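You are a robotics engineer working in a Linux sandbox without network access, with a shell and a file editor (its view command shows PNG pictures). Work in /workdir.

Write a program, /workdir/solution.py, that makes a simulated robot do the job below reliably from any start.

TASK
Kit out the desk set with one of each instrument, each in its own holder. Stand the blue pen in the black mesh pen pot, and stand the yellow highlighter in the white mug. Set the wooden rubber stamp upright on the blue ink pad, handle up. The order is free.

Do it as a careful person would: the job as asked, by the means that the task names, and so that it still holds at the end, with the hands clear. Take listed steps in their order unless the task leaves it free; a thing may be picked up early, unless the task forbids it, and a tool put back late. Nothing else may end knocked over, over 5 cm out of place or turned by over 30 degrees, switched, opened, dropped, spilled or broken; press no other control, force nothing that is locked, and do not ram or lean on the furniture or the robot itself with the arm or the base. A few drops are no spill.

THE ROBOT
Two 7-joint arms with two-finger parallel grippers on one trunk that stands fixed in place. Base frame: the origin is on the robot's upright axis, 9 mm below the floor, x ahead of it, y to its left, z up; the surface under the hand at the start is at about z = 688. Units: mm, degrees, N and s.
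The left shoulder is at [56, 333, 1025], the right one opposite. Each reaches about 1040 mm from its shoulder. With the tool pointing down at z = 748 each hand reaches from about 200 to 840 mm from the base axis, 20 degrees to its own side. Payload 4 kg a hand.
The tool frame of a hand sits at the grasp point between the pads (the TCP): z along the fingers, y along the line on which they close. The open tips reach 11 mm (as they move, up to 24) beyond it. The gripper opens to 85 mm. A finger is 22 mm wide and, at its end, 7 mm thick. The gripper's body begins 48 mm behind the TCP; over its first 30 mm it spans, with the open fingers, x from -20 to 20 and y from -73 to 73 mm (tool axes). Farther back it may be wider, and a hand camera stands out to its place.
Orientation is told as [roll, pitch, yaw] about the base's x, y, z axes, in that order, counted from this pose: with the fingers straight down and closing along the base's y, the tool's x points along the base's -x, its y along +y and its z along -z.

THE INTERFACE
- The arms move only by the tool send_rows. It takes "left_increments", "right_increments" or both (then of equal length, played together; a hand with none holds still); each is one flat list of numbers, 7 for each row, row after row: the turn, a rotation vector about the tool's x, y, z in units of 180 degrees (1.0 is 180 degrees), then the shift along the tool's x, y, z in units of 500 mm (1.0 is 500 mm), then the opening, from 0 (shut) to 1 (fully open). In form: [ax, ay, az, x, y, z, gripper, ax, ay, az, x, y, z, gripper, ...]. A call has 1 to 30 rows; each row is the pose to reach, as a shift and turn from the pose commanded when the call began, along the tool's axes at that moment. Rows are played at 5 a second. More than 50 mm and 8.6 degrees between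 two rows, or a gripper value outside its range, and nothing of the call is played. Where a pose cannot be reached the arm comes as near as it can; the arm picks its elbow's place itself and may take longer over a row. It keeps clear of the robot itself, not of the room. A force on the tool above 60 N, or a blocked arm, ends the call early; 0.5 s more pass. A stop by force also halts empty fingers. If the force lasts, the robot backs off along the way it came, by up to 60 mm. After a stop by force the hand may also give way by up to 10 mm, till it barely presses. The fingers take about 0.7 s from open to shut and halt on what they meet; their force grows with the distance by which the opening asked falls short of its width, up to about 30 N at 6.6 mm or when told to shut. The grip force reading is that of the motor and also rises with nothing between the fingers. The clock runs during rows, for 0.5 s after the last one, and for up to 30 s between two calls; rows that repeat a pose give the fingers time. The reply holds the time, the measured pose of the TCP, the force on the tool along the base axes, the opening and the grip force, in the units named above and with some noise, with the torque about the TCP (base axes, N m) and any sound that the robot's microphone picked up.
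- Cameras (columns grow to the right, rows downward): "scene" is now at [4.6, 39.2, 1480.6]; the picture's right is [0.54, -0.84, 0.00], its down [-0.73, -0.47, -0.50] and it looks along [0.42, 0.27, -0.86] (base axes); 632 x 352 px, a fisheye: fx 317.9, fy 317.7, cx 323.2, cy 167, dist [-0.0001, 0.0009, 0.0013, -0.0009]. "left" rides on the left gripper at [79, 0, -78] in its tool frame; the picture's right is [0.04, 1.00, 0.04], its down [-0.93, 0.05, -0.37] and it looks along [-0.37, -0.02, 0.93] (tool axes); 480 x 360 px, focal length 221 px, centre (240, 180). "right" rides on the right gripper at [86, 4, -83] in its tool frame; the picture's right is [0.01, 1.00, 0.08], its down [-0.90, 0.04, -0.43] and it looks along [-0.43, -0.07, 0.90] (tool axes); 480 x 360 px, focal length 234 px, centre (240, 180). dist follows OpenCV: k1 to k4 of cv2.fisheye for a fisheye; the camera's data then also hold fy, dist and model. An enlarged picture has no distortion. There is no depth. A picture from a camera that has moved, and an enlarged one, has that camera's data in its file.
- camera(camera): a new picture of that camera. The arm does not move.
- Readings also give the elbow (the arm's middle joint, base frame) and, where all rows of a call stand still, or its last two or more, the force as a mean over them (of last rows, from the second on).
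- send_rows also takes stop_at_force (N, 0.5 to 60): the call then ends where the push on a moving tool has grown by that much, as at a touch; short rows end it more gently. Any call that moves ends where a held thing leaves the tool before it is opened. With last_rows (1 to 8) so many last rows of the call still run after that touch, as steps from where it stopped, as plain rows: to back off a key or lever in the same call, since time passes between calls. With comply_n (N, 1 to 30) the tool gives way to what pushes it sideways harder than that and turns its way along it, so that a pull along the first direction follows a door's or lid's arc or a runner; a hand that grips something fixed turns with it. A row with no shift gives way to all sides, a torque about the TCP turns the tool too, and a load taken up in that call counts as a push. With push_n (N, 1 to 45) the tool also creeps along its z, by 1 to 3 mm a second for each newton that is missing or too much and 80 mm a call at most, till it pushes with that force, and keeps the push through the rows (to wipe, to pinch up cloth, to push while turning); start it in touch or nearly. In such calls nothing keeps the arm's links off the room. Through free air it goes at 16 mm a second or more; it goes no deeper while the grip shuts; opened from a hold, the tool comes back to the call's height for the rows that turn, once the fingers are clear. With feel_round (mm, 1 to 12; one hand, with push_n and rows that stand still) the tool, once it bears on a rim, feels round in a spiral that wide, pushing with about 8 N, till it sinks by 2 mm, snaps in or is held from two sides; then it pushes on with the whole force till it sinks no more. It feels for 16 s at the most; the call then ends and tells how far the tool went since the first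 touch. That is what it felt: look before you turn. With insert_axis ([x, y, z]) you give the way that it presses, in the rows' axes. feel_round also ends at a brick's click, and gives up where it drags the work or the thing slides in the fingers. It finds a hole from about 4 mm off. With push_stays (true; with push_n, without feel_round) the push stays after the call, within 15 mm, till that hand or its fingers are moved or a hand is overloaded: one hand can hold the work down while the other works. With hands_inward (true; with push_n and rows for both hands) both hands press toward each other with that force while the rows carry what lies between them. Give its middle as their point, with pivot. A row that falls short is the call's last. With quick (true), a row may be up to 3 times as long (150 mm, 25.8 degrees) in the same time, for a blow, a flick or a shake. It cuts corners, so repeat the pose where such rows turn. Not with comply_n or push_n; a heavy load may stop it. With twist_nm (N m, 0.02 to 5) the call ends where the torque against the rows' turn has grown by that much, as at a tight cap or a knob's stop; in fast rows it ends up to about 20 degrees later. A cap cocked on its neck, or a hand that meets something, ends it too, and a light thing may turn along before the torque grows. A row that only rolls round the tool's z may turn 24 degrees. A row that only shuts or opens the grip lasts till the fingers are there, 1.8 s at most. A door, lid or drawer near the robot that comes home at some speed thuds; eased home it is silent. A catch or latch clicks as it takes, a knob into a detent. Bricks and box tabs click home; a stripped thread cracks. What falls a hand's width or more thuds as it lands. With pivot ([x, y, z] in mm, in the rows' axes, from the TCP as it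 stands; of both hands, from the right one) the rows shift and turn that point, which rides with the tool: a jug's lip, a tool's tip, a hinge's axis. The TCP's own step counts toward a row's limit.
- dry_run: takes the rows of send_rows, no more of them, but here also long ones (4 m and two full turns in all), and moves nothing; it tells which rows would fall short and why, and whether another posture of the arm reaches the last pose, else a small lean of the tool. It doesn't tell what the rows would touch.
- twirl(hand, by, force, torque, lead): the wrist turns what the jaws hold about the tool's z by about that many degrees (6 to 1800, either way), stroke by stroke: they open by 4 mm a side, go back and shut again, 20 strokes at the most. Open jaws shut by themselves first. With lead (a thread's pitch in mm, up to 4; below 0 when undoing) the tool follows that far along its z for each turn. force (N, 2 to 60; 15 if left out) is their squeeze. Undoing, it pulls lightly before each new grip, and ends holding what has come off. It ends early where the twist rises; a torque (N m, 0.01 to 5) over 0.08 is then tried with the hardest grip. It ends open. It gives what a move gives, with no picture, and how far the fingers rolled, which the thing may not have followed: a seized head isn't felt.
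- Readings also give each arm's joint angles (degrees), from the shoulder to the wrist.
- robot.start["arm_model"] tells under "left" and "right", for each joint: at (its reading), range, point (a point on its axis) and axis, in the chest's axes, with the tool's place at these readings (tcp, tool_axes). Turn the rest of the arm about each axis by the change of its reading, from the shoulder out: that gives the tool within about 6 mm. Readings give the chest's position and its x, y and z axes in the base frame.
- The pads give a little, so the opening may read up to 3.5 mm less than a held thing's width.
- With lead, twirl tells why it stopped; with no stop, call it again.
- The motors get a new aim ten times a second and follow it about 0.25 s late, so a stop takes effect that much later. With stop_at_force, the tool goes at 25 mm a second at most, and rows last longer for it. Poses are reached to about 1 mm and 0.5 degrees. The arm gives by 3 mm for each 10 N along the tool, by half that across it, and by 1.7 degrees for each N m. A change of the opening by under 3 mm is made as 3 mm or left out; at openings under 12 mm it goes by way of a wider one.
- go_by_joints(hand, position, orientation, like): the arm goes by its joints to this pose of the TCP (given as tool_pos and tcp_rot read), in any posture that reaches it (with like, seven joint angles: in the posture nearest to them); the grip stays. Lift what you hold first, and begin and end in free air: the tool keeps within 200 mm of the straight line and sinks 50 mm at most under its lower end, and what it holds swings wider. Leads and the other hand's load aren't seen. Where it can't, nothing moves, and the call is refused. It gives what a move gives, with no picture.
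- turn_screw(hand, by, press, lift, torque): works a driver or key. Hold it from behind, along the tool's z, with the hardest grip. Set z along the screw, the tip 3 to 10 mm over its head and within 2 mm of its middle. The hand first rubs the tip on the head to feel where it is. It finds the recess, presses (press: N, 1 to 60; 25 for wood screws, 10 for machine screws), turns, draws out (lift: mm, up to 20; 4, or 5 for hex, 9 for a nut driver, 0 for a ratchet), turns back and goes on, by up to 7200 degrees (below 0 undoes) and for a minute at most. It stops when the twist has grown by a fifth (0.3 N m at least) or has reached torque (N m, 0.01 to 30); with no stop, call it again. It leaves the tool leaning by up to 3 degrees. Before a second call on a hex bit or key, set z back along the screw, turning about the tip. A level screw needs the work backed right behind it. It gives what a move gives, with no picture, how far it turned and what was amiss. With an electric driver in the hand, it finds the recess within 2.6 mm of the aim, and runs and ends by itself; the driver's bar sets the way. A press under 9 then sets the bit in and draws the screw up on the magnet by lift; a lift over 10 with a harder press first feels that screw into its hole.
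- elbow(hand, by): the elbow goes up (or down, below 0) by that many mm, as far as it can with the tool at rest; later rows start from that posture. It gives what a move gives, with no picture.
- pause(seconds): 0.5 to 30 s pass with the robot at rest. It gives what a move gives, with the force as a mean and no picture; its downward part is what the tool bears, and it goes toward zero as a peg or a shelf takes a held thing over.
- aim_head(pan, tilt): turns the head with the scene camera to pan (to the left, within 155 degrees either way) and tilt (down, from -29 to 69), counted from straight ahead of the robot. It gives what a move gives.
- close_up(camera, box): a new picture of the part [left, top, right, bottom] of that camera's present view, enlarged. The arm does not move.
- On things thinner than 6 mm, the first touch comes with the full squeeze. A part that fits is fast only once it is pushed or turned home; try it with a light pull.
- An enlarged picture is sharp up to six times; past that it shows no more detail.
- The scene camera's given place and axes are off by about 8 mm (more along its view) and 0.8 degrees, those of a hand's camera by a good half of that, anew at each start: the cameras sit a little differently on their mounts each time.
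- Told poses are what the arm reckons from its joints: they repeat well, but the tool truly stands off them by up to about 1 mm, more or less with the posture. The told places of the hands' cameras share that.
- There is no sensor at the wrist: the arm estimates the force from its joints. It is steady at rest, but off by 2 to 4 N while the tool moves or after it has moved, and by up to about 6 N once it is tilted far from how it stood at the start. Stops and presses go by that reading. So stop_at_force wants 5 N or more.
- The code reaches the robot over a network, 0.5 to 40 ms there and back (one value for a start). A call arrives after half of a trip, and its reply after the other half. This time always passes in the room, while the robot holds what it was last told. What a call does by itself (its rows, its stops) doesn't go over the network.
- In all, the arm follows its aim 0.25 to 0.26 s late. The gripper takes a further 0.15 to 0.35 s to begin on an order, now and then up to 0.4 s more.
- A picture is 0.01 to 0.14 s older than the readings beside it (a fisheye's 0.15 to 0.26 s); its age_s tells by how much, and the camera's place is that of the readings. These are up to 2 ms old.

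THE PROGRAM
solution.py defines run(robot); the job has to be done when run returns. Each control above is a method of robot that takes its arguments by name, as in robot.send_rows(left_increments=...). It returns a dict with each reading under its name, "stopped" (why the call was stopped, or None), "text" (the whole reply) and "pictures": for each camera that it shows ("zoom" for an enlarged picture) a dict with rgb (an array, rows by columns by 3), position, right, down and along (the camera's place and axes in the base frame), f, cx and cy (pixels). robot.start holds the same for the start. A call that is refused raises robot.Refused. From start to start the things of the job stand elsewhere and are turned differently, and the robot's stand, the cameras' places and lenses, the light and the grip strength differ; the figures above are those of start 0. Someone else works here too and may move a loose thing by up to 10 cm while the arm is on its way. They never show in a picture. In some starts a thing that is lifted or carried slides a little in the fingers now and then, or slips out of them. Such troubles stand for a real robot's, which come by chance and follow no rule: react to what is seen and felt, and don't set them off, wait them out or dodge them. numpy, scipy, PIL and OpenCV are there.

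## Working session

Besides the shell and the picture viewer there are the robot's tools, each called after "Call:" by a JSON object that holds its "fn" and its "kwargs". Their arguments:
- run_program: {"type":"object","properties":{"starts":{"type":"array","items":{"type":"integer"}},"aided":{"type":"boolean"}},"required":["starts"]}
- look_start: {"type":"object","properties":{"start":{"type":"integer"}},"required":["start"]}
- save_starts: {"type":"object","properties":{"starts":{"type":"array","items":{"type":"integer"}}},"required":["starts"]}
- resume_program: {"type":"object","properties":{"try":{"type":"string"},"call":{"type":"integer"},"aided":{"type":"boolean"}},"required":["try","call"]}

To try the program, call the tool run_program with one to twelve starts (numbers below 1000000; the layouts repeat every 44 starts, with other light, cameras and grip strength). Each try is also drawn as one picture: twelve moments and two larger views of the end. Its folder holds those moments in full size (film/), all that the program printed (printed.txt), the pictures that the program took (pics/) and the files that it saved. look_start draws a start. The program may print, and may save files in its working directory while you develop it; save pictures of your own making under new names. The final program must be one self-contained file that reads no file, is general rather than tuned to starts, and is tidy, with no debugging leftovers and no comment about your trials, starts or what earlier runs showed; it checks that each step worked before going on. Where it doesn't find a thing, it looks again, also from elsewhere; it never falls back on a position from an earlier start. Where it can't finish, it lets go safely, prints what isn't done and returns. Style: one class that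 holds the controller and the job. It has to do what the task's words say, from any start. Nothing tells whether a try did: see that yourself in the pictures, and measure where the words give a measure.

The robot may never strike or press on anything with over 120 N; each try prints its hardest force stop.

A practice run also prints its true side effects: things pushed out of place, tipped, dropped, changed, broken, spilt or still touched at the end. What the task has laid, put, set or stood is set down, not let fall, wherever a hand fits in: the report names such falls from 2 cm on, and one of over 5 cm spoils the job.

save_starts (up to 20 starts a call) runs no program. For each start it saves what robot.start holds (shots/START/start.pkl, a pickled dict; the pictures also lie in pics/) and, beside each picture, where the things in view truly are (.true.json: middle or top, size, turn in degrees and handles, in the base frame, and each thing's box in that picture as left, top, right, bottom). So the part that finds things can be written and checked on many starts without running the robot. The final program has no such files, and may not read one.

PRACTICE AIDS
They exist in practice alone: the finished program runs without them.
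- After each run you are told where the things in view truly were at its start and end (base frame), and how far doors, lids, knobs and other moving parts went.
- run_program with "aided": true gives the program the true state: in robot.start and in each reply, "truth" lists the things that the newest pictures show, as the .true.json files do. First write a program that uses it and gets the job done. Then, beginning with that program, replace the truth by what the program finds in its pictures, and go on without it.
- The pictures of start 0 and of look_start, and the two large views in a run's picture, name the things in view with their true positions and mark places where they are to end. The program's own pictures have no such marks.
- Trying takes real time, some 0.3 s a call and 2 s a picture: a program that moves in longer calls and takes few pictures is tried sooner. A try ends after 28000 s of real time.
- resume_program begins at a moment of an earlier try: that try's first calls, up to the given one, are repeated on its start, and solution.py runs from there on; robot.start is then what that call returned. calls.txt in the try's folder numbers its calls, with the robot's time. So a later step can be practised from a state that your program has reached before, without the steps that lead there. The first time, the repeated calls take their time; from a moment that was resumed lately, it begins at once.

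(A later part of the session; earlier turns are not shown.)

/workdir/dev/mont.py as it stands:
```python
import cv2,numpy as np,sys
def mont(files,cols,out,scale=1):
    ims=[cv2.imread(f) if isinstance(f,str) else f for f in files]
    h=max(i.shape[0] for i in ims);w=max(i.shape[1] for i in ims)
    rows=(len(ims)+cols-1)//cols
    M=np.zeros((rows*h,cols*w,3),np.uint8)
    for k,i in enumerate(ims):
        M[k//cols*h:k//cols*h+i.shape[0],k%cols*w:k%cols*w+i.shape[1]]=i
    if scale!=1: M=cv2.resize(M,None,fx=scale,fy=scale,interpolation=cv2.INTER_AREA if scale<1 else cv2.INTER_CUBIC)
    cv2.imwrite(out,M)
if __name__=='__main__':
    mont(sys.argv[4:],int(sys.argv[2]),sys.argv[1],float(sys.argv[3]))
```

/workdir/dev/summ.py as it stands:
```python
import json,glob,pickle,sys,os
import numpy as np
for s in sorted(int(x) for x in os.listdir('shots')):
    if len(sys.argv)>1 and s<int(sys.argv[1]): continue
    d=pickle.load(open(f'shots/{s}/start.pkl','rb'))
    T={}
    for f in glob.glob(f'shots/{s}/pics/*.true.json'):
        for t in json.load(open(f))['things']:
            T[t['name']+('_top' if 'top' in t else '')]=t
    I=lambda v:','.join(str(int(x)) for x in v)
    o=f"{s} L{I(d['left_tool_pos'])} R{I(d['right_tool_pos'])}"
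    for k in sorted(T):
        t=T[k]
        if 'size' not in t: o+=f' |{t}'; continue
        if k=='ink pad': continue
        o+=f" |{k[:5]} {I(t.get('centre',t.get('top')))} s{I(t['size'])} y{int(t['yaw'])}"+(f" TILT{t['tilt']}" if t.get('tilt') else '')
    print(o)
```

```bash
cd /workdir; sed -i "s/if 'size' not in t: o+=f' |{t}'; continue/if 'size' not in t: continue/" dev/summ.py; python3 dev/summ.py 20 | sed 's/ L[0-9,-]* R[0-9,-]*//'; python3 dev/mont.py dev/m1.png 3 0.9 $(for i in 20 21 22 23 24 25 26 27 28 29 30 31 44 45 48; do echo shots/$i/pics/000_scene.png; done)
```

```text
20 |highl 350,-230,710 s122,17,17 y107 |ink p 568,-138,718 s89,55 y94 |mug 573,27,752 s115,78,95 y94 |out t 530,-72,733 s249,337,64 y-176 |pen 295,160,706 s134,12,9 y113 |pen p 466,12,751 s75,75,92 y94 |rubbe 410,159,738 s59,30,74 y123 |surfa 426,527,829 s105,55,256 y-74
21 |highl 605,-600,713 s119,16,17 y-39 |ink p 545,-428,721 s91,55 y90 |magaz 551,-790,865 s96,311,321 y-113 |mug 561,-257,755 s113,76,93 y90 |out t 510,-356,738 s261,353,67 y-180 |pen 442,-125,710 s146,13,10 y160 |pen p 449,-264,759 s82,82,101 y90 |rubbe 596,77,742 s60,30,75 y-103
22 |highl 327,-39,777 s128,18,18 y-108 |ink p 545,-27,785 s93,66 y73 |mug 604,133,822 s122,82,100 y73 |out t 526,53,801 s258,349,66 y163 |pen 393,408,773 s152,13,11 y76 |pen p 495,158,824 s86,86,105 y73 |rubbe 554,434,809 s65,33,82 y89 |surfa 553,658,910 s117,61,284 y-100
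23 |highl 433,-340,777 s132,18,18 y-73 |ink p 665,0,786 s104,59 y84 |mug 703,185,824 s126,85,103 y84 |pen 621,321,774 s161,14,11 y-6 |pen p 579,189,828 s90,90,111 y84 |rubbe 884,353,809 s66,33,82 y-79
24 |highl 416,-262,793 s124,17,17 y31 |ink p 540,107,804 s101,65 y82 |mug 577,281,837 s118,79,96 y82 |out t 511,186,819 s270,365,69 y172 |pen 641,480,790 s161,14,11 y-32 |pen p 461,289,844 s91,91,111 y82 |rubbe 530,667,826 s66,34,83 y-21 |surfa 487,760,928 s118,62,286 y-19
25 |highl 430,-387,694 s121,17,17 y116 |ink p 492,-86,701 s88,52 y90 |mug 505,68,736 s115,77,94 y90 |out t 459,-22,715 s232,314,59 y180 |pen 423,179,690 s137,12,10 y-175 |pen p 405,60,736 s77,77,95 y90 |rubbe 500,400,721 s58,29,73 y36
26 |highl 318,-291,692 s111,15,15 y-175 |ink p 449,-80,701 s89,54 y91 |mug 458,71,731 s105,71,86 y92 |pen 342,243,689 s129,11,9 y167 |pen p 358,65,733 s73,73,89 y94 |rubbe 471,228,721 s58,29,73 y105
27 |highl 685,-359,711 s123,17,17 y130 |ink p 734,-101,719 s87,52 y103 |magaz 726,-486,856 s86,298,308 y-105 |mug 711,54,754 s116,78,95 y103 |out t 688,-46,732 s236,319,60 y-167 |pen 490,64,707 s145,13,10 y-79 |pen p 614,22,756 s82,82,100 y103 |rubbe 578,344,740 s60,31,75 y-151
28 |highl 668,-275,677 s117,16,16 y175 |ink p 754,-61,685 s82,53 y96 |mug 749,87,718 s111,75,91 y96 |pen 594,230,673 s132,11,9 y-167 |pen p 655,69,718 s74,74,91 y96 |rubbe 744,289,705 s57,29,72 y104
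29 |highl 376,-247,716 s115,16,16 y-175 |ink p 504,-49,724 s91,53 y94 |mug 505,105,756 s109,73,89 y94 |pen 360,291,713 s145,13,10 y-160 |pen p 406,90,762 s82,82,100 y94 |rubbe 483,283,746 s60,31,76 y77
30 |highl 364,-372,712 s113,15,16 y167 |ink p 495,-134,720 s92,54 y94 |mug 496,22,752 s107,72,88 y94 |out t 457,-72,734 s237,321,60 y-176 |pen 333,225,709 s143,12,10 y-172 |pen p 395,7,757 s81,81,99 y94 |rubbe 498,232,742 s60,31,75 y104
31 |highl 442,-297,777 s132,18,18 y105 |ink p 517,-110,786 s93,64 y89 |mug 529,57,823 s125,84,103 y89 |out t 479,-41,799 s250,339,64 y179 |pen 461,267,772 s143,12,10 y141 |pen p 421,49,821 s81,81,99 y89 |rubbe 666,222,808 s65,33,81 y-46
44 |highl 363,-180,696 s116,16,16 y175 |ink p 475,-6,704 s89,53 y91 |mug 484,151,737 s110,74,90 y94 |out t 441,58,718 s236,320,60 y-179 |pen 371,320,692 s127,11,9 y170 |pen p 383,141,735 s71,71,87 y89 |rubbe 483,344,724 s58,29,73 y106
45 |highl 581,-399,707 s119,16,17 y133 |ink p 571,-66,715 s93,53 y81 |mug 613,97,749 s113,76,93 y81 |out t 549,8,731 s254,344,65 y171 |pen 482,376,704 s144,12,10 y-40 |pen p 503,106,752 s81,81,99 y81 |rubbe 666,235,736 s60,31,76 y-136
47 |highl 557,-688,771 s126,17,17 y139 |ink p 470,-455,780 s107,62 y68 |mug 550,-298,815 s119,80,98 y68 |out t 462,-373,796 s268,363,68 y158 |pen 486,99,767 s152,13,11 y-139 |pen p 440,-261,818 s85,85,105 y68 |rubbe 658,-79,803 s65,33,82 y-90
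48 |highl 410,-505,769 s119,16,17 y130 |ink p 684,-171,780 s99,57 y83 |mug 727,10,811 s113,76,93 y83 |out t 659,-89,797 s285,386,73 y173 |pen 655,304,766 s150,13,11 y-28 |pen p 604,19,817 s85,85,104 y83 |rubbe 840,422,801 s65,33,82 y84
89 |highl 581,-399,707 s119,16,17 y133 |ink p 571,-66,715 s93,53 y81 |mug 613,97,749 s113,76,93 y81 |out t 549,8,731 s254,344,65 y171 |pen 482,376,704 s144,12,10 y-40 |pen p 503,106,752 s81,81,99 y81 |rubbe 666,235,736 s60,31,76 y-136
92 |highl 410,-505,769 s119,16,17 y130 |ink p 684,-171,780 s99,57 y83 |mug 727,10,811 s113,76,93 y83 |out t 659,-89,797 s285,386,73 y173 |pen 655,304,766 s150,13,11 y-28 |pen p 604,19,817 s85,85,104 y83 |rubbe 840,422,801 s65,33,82 y84
```

View /workdir/dev/m1.png

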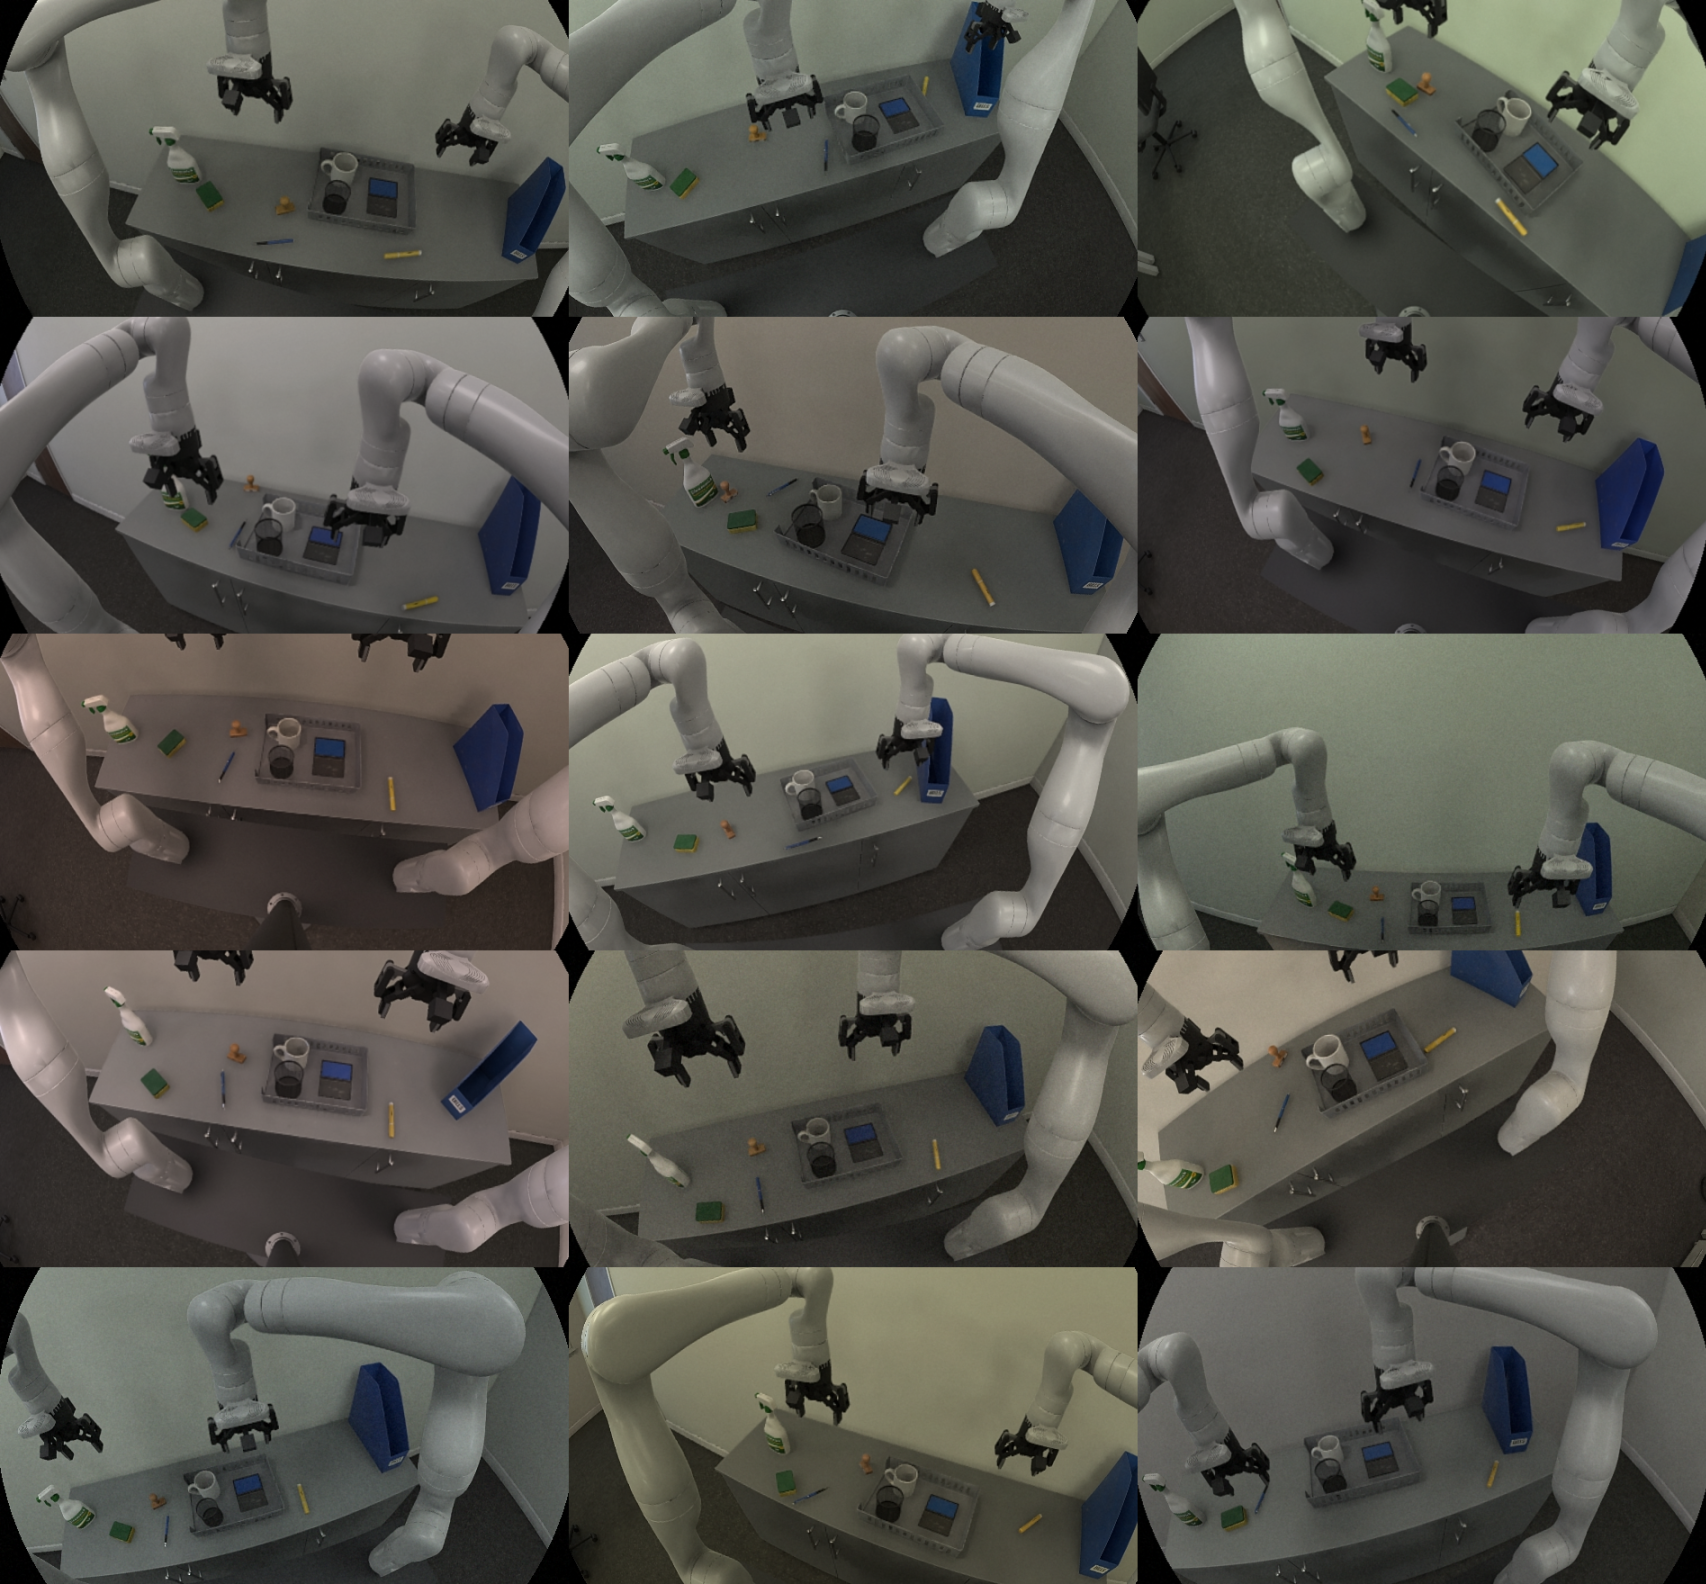

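```bash
cd /workdir; cat > dev/base.py <<'E'
import numpy as np, cv2, pickle, time
from scipy.spatial.transform import Rotation as Rot
R0=np.diag([-1.,1,-1])
def rot(ax,deg):
    return Rot.from_euler(ax,deg,degrees=True).as_matrix()
class B:
    def __init__(s,robot):
        s.r=robot; s.last=robot.start; s.cmd={h:s.pose(h) for h in('left','right')}; s.g={'left':1.,'right':1.}; s.log=[]
    def pose(s,h):
        return np.array(s.last[h+'_tool_pos'],float), rot('xyz',s.last[h+'_tcp_rot'])@R0
    def move(s,h,p=None,R=None,g=None,step=40,hold=0,**kw):
        p0,Ra=s.cmd[h]
        p=p0 if p is None else np.array(p,float); R=Ra if R is None else R
        if g is not None: s.g[h]=g
        rv=Rot.from_matrix(Ra.T@R).as_rotvec()
        n=int(max(1,np.ceil(np.linalg.norm(p-p0)/step),np.ceil(np.degrees(np.linalg.norm(rv))/8)))
        P=[(p0+(p-p0)*k/n,Ra@Rot.from_rotvec(rv*k/n).as_matrix()) for k in range(1,n+1)]
        P+= [P[-1]]*hold
        while P:
            c,P=P[:30],P[30:]; p0,Ra=s.cmd[h]; rows=[]
            for q,Q in c: rows+=list(Rot.from_matrix(Ra.T@Q).as_rotvec()/np.pi)+list(Ra.T@(q-p0)/500)+[s.g[h]]
            t=time.time()
            s.last=s.r.send_rows(**{h+'_increments':[float(x) for x in rows]},**kw); s.cmd[h]=c[-1]
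            s.dt=time.time()-t
            if s.last['stopped']: s.cmd[h]=s.pose(h); break
        return s.last
    def snap(s,cam,tag='',box=None):
        r=s.r.close_up(camera=cam,box=box) if box else s.r.camera(camera=cam)
        s.log.append((tag,cam,r,{k:v for k,v in s.last.items() if k!='pictures'})); return r
    def save(s): pickle.dump(s.log,open('log.pkl','wb'))
E
cat dev/base.py > solution.py; cat >> solution.py <<'E'
def run(robot):
    b=B(robot)
    print([a for a in dir(robot) if not a.startswith('_')])
    r=b.move('left',[440,320,900]); print(b.dt,r['text'],list(r),{k:list(v) for k,v in r['pictures'].items()})
    t=time.time(); r=b.snap('left'); print(time.time()-t,r['text'],list(r))
    t=time.time(); r=b.snap('left',box=[120,40,360,220]); print(time.time()-t,r['text'],{k:(v if k!='rgb' else v.shape) for k,v in r['pictures']['zoom'].items()})
    t=time.time(); r=b.snap('left',box=[0,0,480,360]); print(time.time()-t,r['text'],{k:(v if k!='rgb' else v.shape) for k,v in r['pictures']['zoom'].items()})
    t=time.time(); r=b.snap('scene',box=[280,100,500,290]); print(time.time()-t,r['text'],{k:(v if k!='rgb' else v.shape) for k,v in r['pictures']['zoom'].items()})
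    t=time.time(); r=robot.dry_run(left_increments=[0,0,0.25,0,0,0,1, 0,0,0.5,0,0,0,1]); print(time.time()-t,r)
    t=time.time(); r=robot.dry_run(left_increments=[0,0,-0.25,0,0,0,1, 0,0,-0.5,0,0,0,1]); print(time.time()-t,r)
    r=b.move('left',[460,150,880]); b.snap('left',box=[0,0,480,360])
    r=b.move('left',[400,130,1020]);print(r['left_joint angles'])
    r=b.move('right',[400,-200,1080],rot('x',75)@R0); print(r['text'])
    b.snap('right',box=[0,0,480,360])
    r=b.move('left',g=0.3,hold=4);print(r['text'])
    r=b.move('left',R=rot('z',90)@R0);print(r['text'])
    b.snap('right',box=[0,0,480,360])
    r=b.move('left',g=1,hold=4)
    b.snap('right',box=[0,0,480,360])
    b.snap('scene')
    b.save()
E
```

```text
(no output)
```

Call:
{"fn": "run_program", "kwargs": {"starts": [0], "aided": true}}

```text
start 0: the program ran to its end; ended at 19 s after 18 calls; force stops 0; side effects: none; picture: runs/003_start0/film.png
truly, at the start (base frame, mm): pen middle [371.0, 320.0, 692.0], turned 170.0 degrees; pen pot middle [383.0, 141.0, 735.0], turned 91.0 degrees; highlighter middle [363.0, -180.0, 696.0], turned 175.0 degrees; mug middle [485.0, 153.0, 737.0], turned 93.0 degrees; rubber stamp middle [483.0, 344.0, 724.0], turned 106.0 degrees; ink pad top [475.0, -6.0, 704.0], turned 91.0 degrees; ink pad middle [443.0, -7.0, 699.0], turned 91.0 degrees; out tray middle [441.0, 58.0, 718.0], turned -179.0 degrees
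truly, at the end (base frame, mm): pen middle [371.0, 320.0, 692.0], turned 170.0 degrees; pen pot middle [383.0, 141.0, 735.0], turned 91.0 degrees; highlighter middle [363.0, -180.0, 696.0], turned 175.0 degrees; mug middle [485.0, 153.0, 737.0], turned 93.0 degrees; rubber stamp middle [483.0, 344.0, 724.0], turned 106.0 degrees; ink pad top [475.0, -6.0, 704.0], turned 91.0 degrees; out tray middle [441.0, 58.0, 718.0], turned -179.0 degrees; ink pad middle [443.0, -7.0, 699.0], turned 91.0 degrees
ctures': {}}
[-12.5, 23.6, -60.8, 94.7, 21.4, 74.1, 127.8]
time: 10.9
left_tool_pos: [400.0, 129.8, 1020.4]
left_tcp_rot: [0.0, -0.1, 0.0]
left_contact_force: [-1.0, -0.1, -0.6]
left_moment: [0.0, -0.27, -0.06]
left_finger_gap: 85.3
left_grasp_force: 0.0
left_joint angles: [-12.3, 23.7, -60.7, 94.6, 21.4, 74.3, 127.8]
left_elbow: [219.0, 373.1, 1411.8]
right_tool_pos: [399.6, -200.0, 1079.8]
right_tcp_rot: [75.1, -0.3, -0.1]
right_contact_force: [-0.6, -1.0, 1.0]
right_moment: [0.05, -0.21, 0.19]
right_finger_gap: 85.3
right_grasp_force: 0.0
right_joint angles: [-61.2, 97.6, -125.0, 114.4, 40.8, 60.6, 124.4]
right_elbow: [248.0, -702.9, 974.1]
right joints allow a turn about the tool's z of: [360.0, -80.0]
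chest position: [0.0, -0.1, 1024.7]
chest axes: [[1.0, -0.0001, 0.0], [0.0001, 1.0, 0.0], [0.0, 0.0, 1.0]]
head pan, tilt: [32.9, 59.8]
time: 13.5
left_tool_pos: [400.0, 129.7, 1020.4]
left_tcp_rot: [0.0, 0.0, 0.0]
left_contact_force: [-0.8, -0.1, -0.6]
left_mean force: [-0.9, -0.06, -0.58]
left_moment: [-0.01, -0.25, -0.07]
left_finger_gap: 25.2
left_grasp_force: 0.1
left_joint angles: [-12.3, 23.8, -60.7, 94.5, 21.4, 74.3, 127.8]
left_elbow: [219.0, 373.1, 1411.8]
right_tool_pos: [400.1, -200.2, 1079.8]
right_tcp_rot: [74.9, -0.2, -0.1]
right_contact_force: [-1.0, -1.2, 0.7]
right_mean force: [-0.97, -1.16, 0.69]
right_moment: [0.1, -0.23, 0.05]
right_finger_gap: 85.3
right_grasp_force: 0.0
right_joint angles: [-61.2, 97.4, -124.9, 114.2, 40.7, 60.8, 124.3]
right_elbow: [248.0, -703.9, 976.0]
left joints allow a turn about the tool's z of: [90.0, -330.0]
chest position: [0.0, -0.1, 1024.7]
chest axes: [[1.0, 0.0, 0.0], [0.0, 1.0, 0.0], [0.0, 0.0, 1.0]]
head pan, tilt: [32.9, 59.8]
time: 16.4
left_tool_pos: [399.8, 129.9, 1020.4]
left_tcp_rot: [-0.1, 0.0, 90.2]
left_contact_force: [-0.2, -0.7, -1.2]
left_moment: [0.12, -0.16, -0.02]
left_finger_gap: 25.2
left_grasp_force: 0.1
left_joint angles: [1.5, 17.2, -38.0, 95.0, 11.2, 71.5, 48.0]
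left_elbow: [181.0, 334.0, 1428.1]
right_tool_pos: [399.9, -200.2, 1079.9]
right_tcp_rot: [74.9, -0.2, -0.1]
right_contact_force: [-1.0, -1.0, 1.1]
right_moment: [-0.02, -0.34, 0.09]
right_finger_gap: 85.3
right_grasp_force: 0.0
right_joint angles: [-61.2, 97.4, -124.9, 114.2, 40.7, 60.8, 124.3]
right_elbow: [248.0, -703.9, 976.0]
left joints allow a turn about the tool's z of: [180.0, -240.0]
chest position: [0.0, -0.1, 1024.7]
chest axes: [[1.0, 0.0, 0.0], [0.0, 1.0, 0.0], [0.0, 0.0, 1.0]]
head pan, tilt: [32.9, 59.8]
```

```bash
cd /workdir; ls -R runs/003_start0 | head -70 | tr '\n' ' '; cat runs/003_start0/calls.txt | cut -c1-150; head -c 6000 runs/003_start0/printed.txt | grep -v "^right_\|^chest\|^head"
```

```text
runs/003_start0: calls.txt film film.png log.pkl pics printed.txt solution.py  runs/003_start0/film: 00_0s.png 01_0s.png 02_5s.png 03_5s.png 04_11s.png 05_11s.png 06_16s.png 07_16s.png 08_19s.png 09_19s.png 10_19s.png 11_19s.png  runs/003_start0/pics: 000_left.json 000_left.png 000_right.json 000_right.png 000_scene.json 000_scene.png 002_left.json 002_left.png 003_zoom.json 003_zoom.png 004_zoom.json 004_zoom.png 005_zoom.json 005_zoom.png 009_zoom.json 009_zoom.png 014_zoom.json 014_zoom.png 018_zoom.json 018_zoom.png 020_zoom.json 020_zoom.png 021_scene.json 021_scene.png 1 1.9 s send_rows
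2 1.9 s camera
3 2.0 s close_up
4 2.0 s close_up
5 2.1 s close_up
6 2.1 s dry_run
7 2.2 s dry_run
8 3.7 s send_rows
9 3.8 s close_up
10 5.1 s send_rows
11 10.9 s send_rows
12 10.9 s close_up
13 13.5 s send_rows
14 16.4 s send_rows
15 16.5 s close_up
16 18.8 s send_rows
17 18.9 s close_up
18 18.9 s camera
['Refused', 'start']
1.1928198337554932 time: 1.9
left_tool_pos: [439.7, 319.9, 900.0]
left_tcp_rot: [0.0, 0.0, 0.0]
left_contact_force: [-0.6, 1.3, -0.8]
left_moment: [-0.32, -0.23, 0.02]
left_finger_gap: 85.3
left_grasp_force: 0.1
left_joint angles: [-37.9, 31.9, -56.5, 110.2, 32.3, 55.4, 146.1]
left_elbow: [226.9, 469.9, 1385.1]
left joints allow a turn about the tool's z of: [70.0, -360.0]
0.3083503246307373 taken ['stopped', 'text', 'taken', 'truth', 'pictures']
0.23636579513549805 2.00 times; it has an f, cx and cy of its own {'position': array([360.8, 320.4, 977.5]), 'right': array([-0.0441,  0.9983, -0.0368]), 'down': array([0.9268, 0.0546, 0.3715]), 'along': array([ 0.3729, -0.0178, -0.9277]), 'f': 441.7, 'cx': 240.0, 'cy': 280.0, 'age_s': 0.021, 'rgb': (360, 480, 3)}
0.24031949043273926 1.00 times; it has an f, cx and cy of its own {'position': array([360.8, 320.4, 977.6]), 'right': array([-0.0441,  0.9983, -0.0368]), 'down': array([0.9268, 0.0546, 0.3716]), 'along': array([ 0.373 , -0.0178, -0.9277]), 'f': 220.9, 'cx': 240.0, 'cy': 180.0, 'age_s': 0.038, 'rgb': (360, 480, 3)}
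0.6166727542877197 2.47 times; it has an f, cx and cy of its own {'position': array([   4.6,   39.2, 1480.6]), 'right': array([ 0.5435, -0.8394,  0.    ]), 'down': array([-0.7252, -0.4695, -0.5037]), 'along': array([ 0.4228,  0.2737, -0.8639]), 'f': 785.9, 'cx': 112.9, 'cy': 229.5, 'age_s': 0.215, 'rgb': (632, 632, 3)}
0.15405964851379395 {'stopped': None, 'text': 'left hand would fall short: row 2 (row 2: joint 6, 7 at its end (1 is at the shoulder); short by 2.0 mm and 16.0 degrees; another posture of the arm reaches the last pose)', 'left hand would fall short': 'row 2 (row 2: joint 6, 7 at its end (1 is at the shoulder); short by 2.0 mm and 16.0 degrees; another posture of the arm reaches the last pose)', 'truth': [{'name': 'pen', 'centre': [371.0, 320.0, 692.0], 'size': [127.0, 11.0, 9.0], 'yaw': 170.0, 'tilt': 0, 'foot_top_z': [688.0, 697.0]}, {'name': 'pen pot', 'centre': [383.0, 141.0, 735.0], 'size': [71.0, 71.0, 87.0], 'yaw': 91.0, 'tilt': 0, 'foot_top_z': [691.0, 779.0]}, {'name': 'highlighter', 'centre': [363.0, -180.0, 696.0], 'size': [116.0, 16.0, 16.0], 'yaw': 175.0, 'tilt': 0, 'foot_top_z': [688.0, 704.0]}, {'name': 'mug', 'centre': [485.0, 153.0, 737.0], 'size': [110.0, 74.0, 90.0], 'yaw': 93.0, 'tilt': 0, 'foot_top_z': [691.0, 782.0], 'handles': [[482.0, 203.0, 744.0]]}, {'name': 'rubber stamp', 'centre': [483.0, 344.0, 724.0], 'size': [58.0, 29.0, 73.0], 'yaw': 106.0, 'tilt': 0, 'foot_top_z': [688.0, 760.0], 'handles': [[483.0, 344.0, 744.0]]}, {'name': 'ink pad', 'top': [475.0, -6.0, 704.0], 'size': [89.0, 53.0], 'yaw': 91.0}, {'name': 'sponge', 'centre': [389.0, 500.0, 703.0], 'corners': [[347.0, 473.0, 691.0], [398.0, 451.0, 704.0], [431.0, 528.0, 715.0], [380.0, 549.0, 691.0]], 'top_z': 717.0}, {'name': 'out tray', 'centre': [441.0, 58.0, 718.0], 'size':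 [236.0, 320.0, 60.0], 'yaw': -179.0, 'tilt': 0, 'foot_top_z': [688.0, 748.0]}, {'name': 'ink pad', 'centre': [443.0, -7.0, 699.0], 'size': [102.0, 130.0, 14.0], 'yaw': 91.0, 'tilt': 0, 'foot_top_z': [691.0, 706.0]}, {'name': 'surface cleaner', 'centre': [468.0, 692.0, 813.0], 'size': [103.0, 54.0, 251.0], 'yaw': -56.0, 'tilt': 0, 'foot_top_z': [688.0, 939.0]}], 'pictures': {}}
0.06960368156433105 {'stopped': None, 'text': 'every row is in reach', 'every row is in reach': '', 'truth': [{'name': 'pen', 'centre': [371.0, 320.0, 692.0], 'size': [127.0, 11.0, 9.0], 'yaw': 170.0, 'tilt': 0, 'foot_top_z': [688.0, 697.0]}, {'name': 'pen pot', 'centre': [383.0, 141.0, 735.0], 'size': [71.0, 71.0, 87.0], 'yaw': 91.0, 'tilt': 0, 'foot_top_z': [691.0, 779.0]}, {'name': 'highlighter', 'centre': [363.0, -180.0, 696.0], 'size': [116.0, 16.0, 16.0], 'yaw': 175.0, 'tilt': 0, 'foot_top_z': [688.0, 704.0]}, {'name': 'mug', 'centre': [485.0, 153.0, 737.0], 'size': [110.0, 74.0, 90.0], 'yaw': 93.0, 'tilt': 0, 'foot_top_z': [691.0, 782.0], 'handles': [[482.0, 203.0, 744.0]]}, {'name': 'rubber stamp', 'centre': [483.0, 344.0, 724.0], 'size': [58.0, 29.0, 73.0], 'yaw': 106.0, 'tilt': 0, 'foot_top_z': [688.0, 760.0], 'handles': [[483.0, 344.0, 744.0]]}, {'name': 'ink pad', 'top': [475.0, -6.0, 704.0], 'size': [89.0, 53.0], 'yaw': 91.0}, {'name': 'sponge', 'centre': [389.0, 500.0, 703.0], 'corners': [[347.0, 473.0, 691.0], [398.0, 451.0, 704.0], [431.0, 528.0, 715.0], [380.0, 549.0, 691.0]], 'top_z': 717.0}, {'name': 'out tray', 'centre': [441.0, 58.0, 718.0], 'size': [236.0, 320.0, 60.0], 'yaw': -179.0, 'tilt': 0, 'foot_top_z': [688.0, 748.0]}, {'name': 'ink pad', 'centre': [443.0, -7.0, 699.0], 'size': [102.0, 130.0, 14.0], 'yaw': 91.0, 'tilt': 0, 'foot_top_z': [691.0, 706.0]}, {'name': 'surface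 cleaner', 'centre': [468.0, 692.0, 813.0], 'size': [103.0, 54.0, 251.0], 'yaw': -56.0, 'tilt': 0, 'foot_top_z': [688.0, 939.0]}], 'pictures': {}}
[-12.5, 23.6, -60.8, 94.7, 21.4, 74.1, 127.8]
time: 10.9
left_tool_pos: [400.0, 129.8, 1020.4]
left_tcp_rot: [0.0, -0.1, 0.0]
left_contact_force: [-1.0, -0.1, -0.6]
left_moment: [0.0, -0.27, -0.06]
left_finger_gap: 85.3
left_grasp_force: 0.0
left_joint angles: [-12.3,
```

View /workdir/runs/003_start0/film.png

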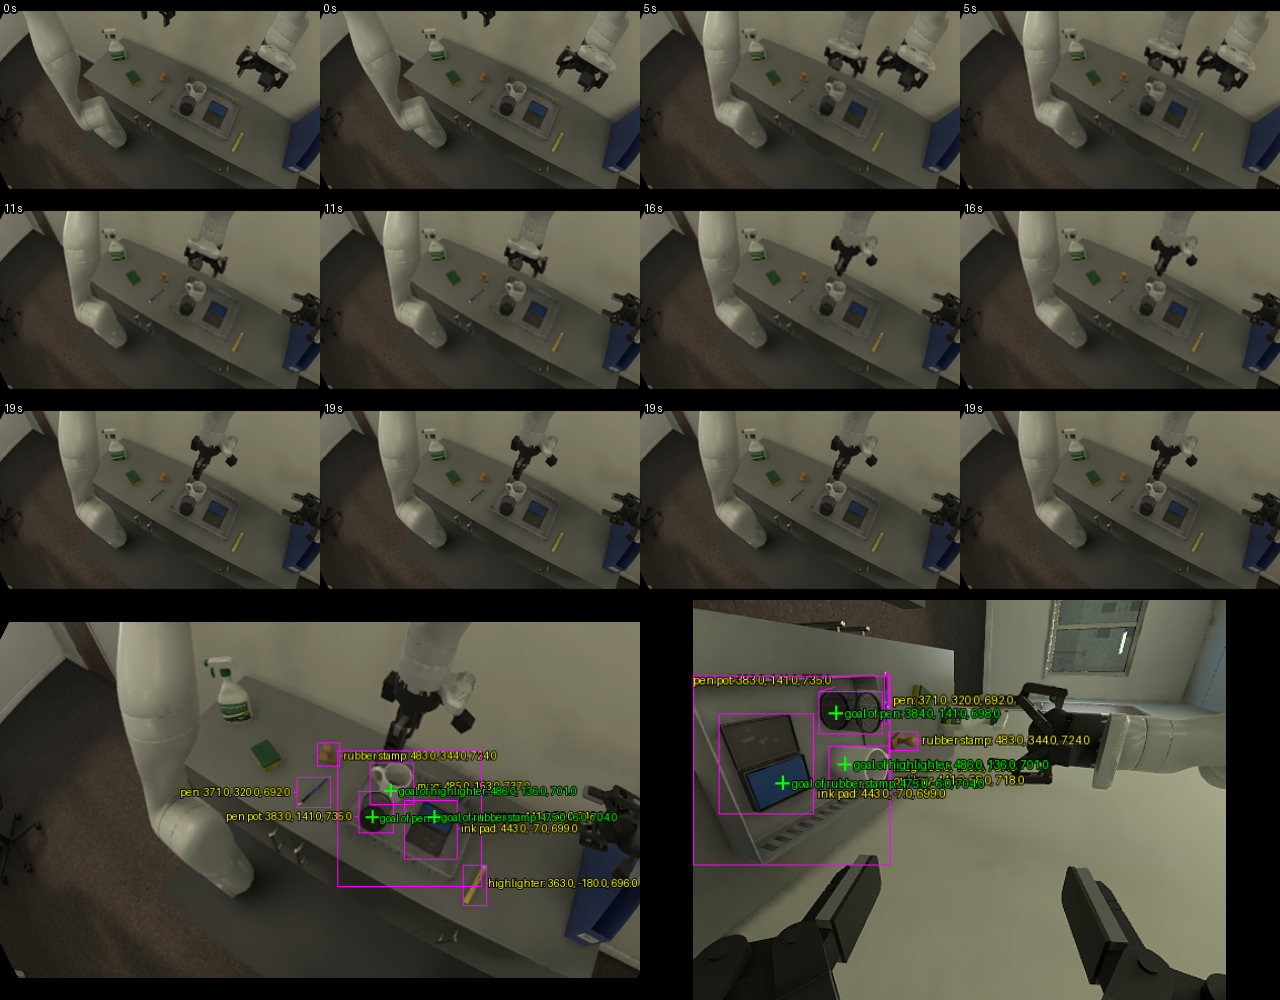

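```bash
cd /workdir; P=runs/003_start0/pics; python3 dev/mont.py dev/m1.png 3 1.3 $P/002_left.png $P/003_zoom.png $P/009_zoom.png $P/014_zoom.png $P/018_zoom.png $P/020_zoom.png
```

```text
(no output)
```

View /workdir/dev/m1.png

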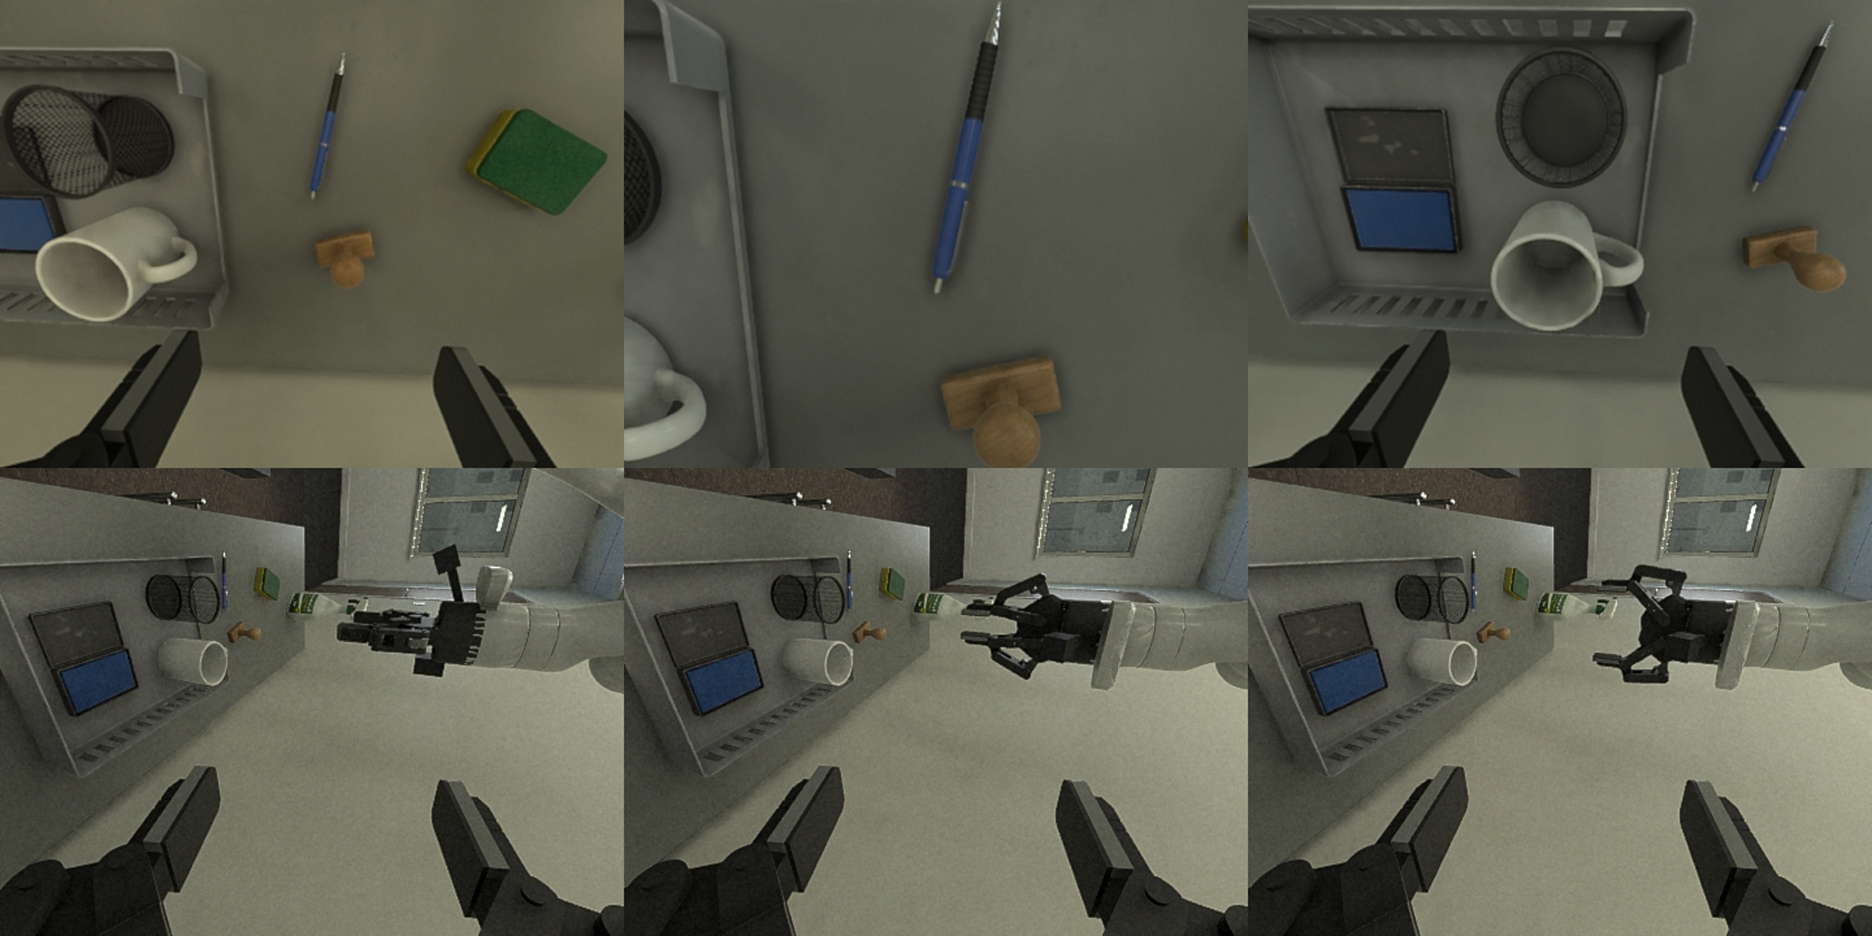

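View /workdir/runs/003_start0/pics/005_zoom.png

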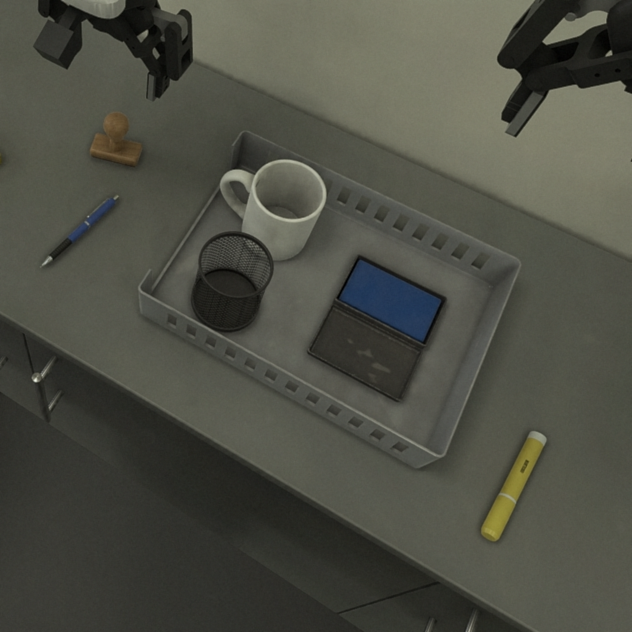

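```bash
cd /workdir; cat >> dev/base.py <<'E'
def proj(p,X):
    d=np.asarray(X,float)-p['position']; z=d@p['along']
    return np.stack([p['cx']+p['f']*(d@p['right'])/z,p['cy']+p['f']*(d@p['down'])/z],-1)
def zoom_at(b,cam,X,half,tag):
    p=b.r.camera(camera=cam)['pictures'][cam]
    u=proj(p,X); z=(np.array(X)-p['position'])@p['along']; h=half*p['f']/z
    h=min(h,180); u=np.clip(u,[h*4/3,h],[480-h*4/3,360-h])
    return b.snap(cam,tag,box=[float(u[0]-h*4/3),float(u[1]-h),float(u[0]+h*4/3),float(u[1]+h)])
E
cat dev/base.py > solution.py; cat >> solution.py <<'E'
def run(robot):
    b=B(robot)
    r=b.move('left',[330,200,1020])
    r=b.move('right',[416,-150,1100],rot('x',88)@R0)
    X=[330,200,1100]
    zoom_at(b,'right',X,110,'side_open')
    r=b.move('left',g=0.12,hold=4)
    zoom_at(b,'right',X,110,'side_shut')
    zoom_at(b,'right',[330,200,1020],55,'side_shut')
    zoom_at(b,'right',[330,200,1200],200,'side_shut')
    r=b.move('left',R=rot('z',90)@R0)
    zoom_at(b,'right',X,110,'front_shut')
    r=b.move('left',g=0.45,hold=4)
    zoom_at(b,'right',X,110,'front_mid')
    r=b.move('left',g=1,hold=4)
    zoom_at(b,'right',X,110,'front_open')
    b.move('right',[380,-200,1100],R0)
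    b.move('left',[420,330,1000],R0)
    b.move('left',[420,344,790],rot('y',-25)@R0)
    zoom_at(b,'left',[483,344,724],50,'stamp')
    b.move('left',[450,320,830],R0)
    zoom_at(b,'left',[371,320,692],75,'pen')
    b.move('left',[450,420,1100],R0)
    b.move('right',[445,-180,830],R0)
    zoom_at(b,'right',[363,-180,696],75,'hl')
    b.move('right',[500,58,950],R0)
    b.snap('right','tray')
    b.move('right',[380,-200,1100],R0)
    b.snap('scene','sc',box=[325,120,425,220])
    b.snap('scene','sc',box=[180,20,290,160])
    robot.aim_head(pan=-40,tilt=50)
    b.snap('scene','sc',box=[180,20,480,320])
    b.save()
E
```

```text
(no output)
```

Call:
{"fn": "run_program", "kwargs": {"starts": [0], "aided": true}}

```text
start 0: the program ran to its end; ended at 41 s after 39 calls; force stops 0; side effects: none; picture: runs/004_start0/film.png
truly, at the start (base frame, mm): pen middle [371.0, 320.0, 692.0], turned 170.0 degrees; pen pot middle [383.0, 141.0, 735.0], turned 91.0 degrees; highlighter middle [363.0, -180.0, 696.0], turned 175.0 degrees; mug middle [485.0, 153.0, 737.0], turned 93.0 degrees; rubber stamp middle [483.0, 344.0, 724.0], turned 106.0 degrees; ink pad top [475.0, -6.0, 704.0], turned 91.0 degrees; ink pad middle [443.0, -7.0, 699.0], turned 91.0 degrees; out tray middle [441.0, 58.0, 718.0], turned -179.0 degrees
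truly, at the end (base frame, mm): pen middle [371.0, 320.0, 692.0], turned 170.0 degrees; pen pot middle [383.0, 141.0, 735.0], turned 91.0 degrees; highlighter middle [363.0, -180.0, 696.0], turned 175.0 degrees; mug middle [485.0, 153.0, 737.0], turned 93.0 degrees; rubber stamp middle [483.0, 344.0, 724.0], turned 106.0 degrees; ink pad top [475.0, -6.0, 704.0], turned 91.0 degrees; sponge middle [389.0, 500.0, 703.0]; surface cleaner middle [468.0, 692.0, 813.0], turned -56.0 degrees
truly, parts that move: surface cleaner trigger turns from 0 (shut) to 20 (open) degrees: -0 at the start, -0 to -0 on the way, -0 at the end
```

```bash
cd /workdir; cat > dev/geo.py <<'E'
import sys; sys.path.insert(0,'dev')
from base import *; from mont import mont
L=pickle.load(open('runs/004_start0/log.pkl','rb'))
def rect(p,o,a,b,ra,rb,s=3,grid=20):
    A,Bq=np.meshgrid(np.arange(ra[0],ra[1],1/s),np.arange(rb[0],rb[1],1/s))
    u=proj(p,o+A[...,None]*a+Bq[...,None]*b).astype(np.float32)
    im=cv2.remap(p['rgb'][...,::-1],u[...,0],u[...,1],cv2.INTER_CUBIC)
    im=(255*(im/255.)**0.6).astype(np.uint8)
    ov=im.copy()
    for v in range(int(np.ceil(ra[0]/grid))*grid,ra[1],grid):
        x=int((v-ra[0])*s); cv2.line(ov,(x,0),(x,9999),(0,255,255),1); cv2.putText(im,str(v),(x,12),0,.4,(0,0,255)); cv2.putText(ov,str(v),(x,12),0,.4,(0,0,255))
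    for v in range(int(np.ceil(rb[0]/grid))*grid,rb[1],grid):
        x=int((v-rb[0])*s); cv2.line(ov,(0,x),(9999,x),(0,255,255),1); cv2.putText(im,str(v),(0,x),0,.4,(0,0,255));cv2.putText(ov,str(v),(0,x),0,.4,(0,0,255))
    return cv2.addWeighted(im,.7,ov,.3,0)
if __name__=='__main__':
    ims=[];o2=[]
    for tag,cam,r,st in L:
        p=list(r['pictures'].values())[0]
        o=np.array(st['left_tool_pos']);R=rot('xyz',st['left_tcp_rot'])@R0
        if tag.startswith('side'): ims.append(rect(p,o,R[:,0],R[:,2],(-100,120),(-200,40),2.8))
        elif tag.startswith('front'): ims.append(rect(p,o,R[:,1],R[:,2],(-110,110),(-200,40),2.8))
        else: o2.append(cv2.resize(p['rgb'][...,::-1],None,fx=480/p['rgb'].shape[1],fy=480/p['rgb'].shape[1]))
    mont([ims[i] for i in (0,1,3,4,5,6)],3,'dev/m1.png'); mont(o2,4,'dev/m2.png')
E
python3 dev/geo.py
```

```text
(no output)
```

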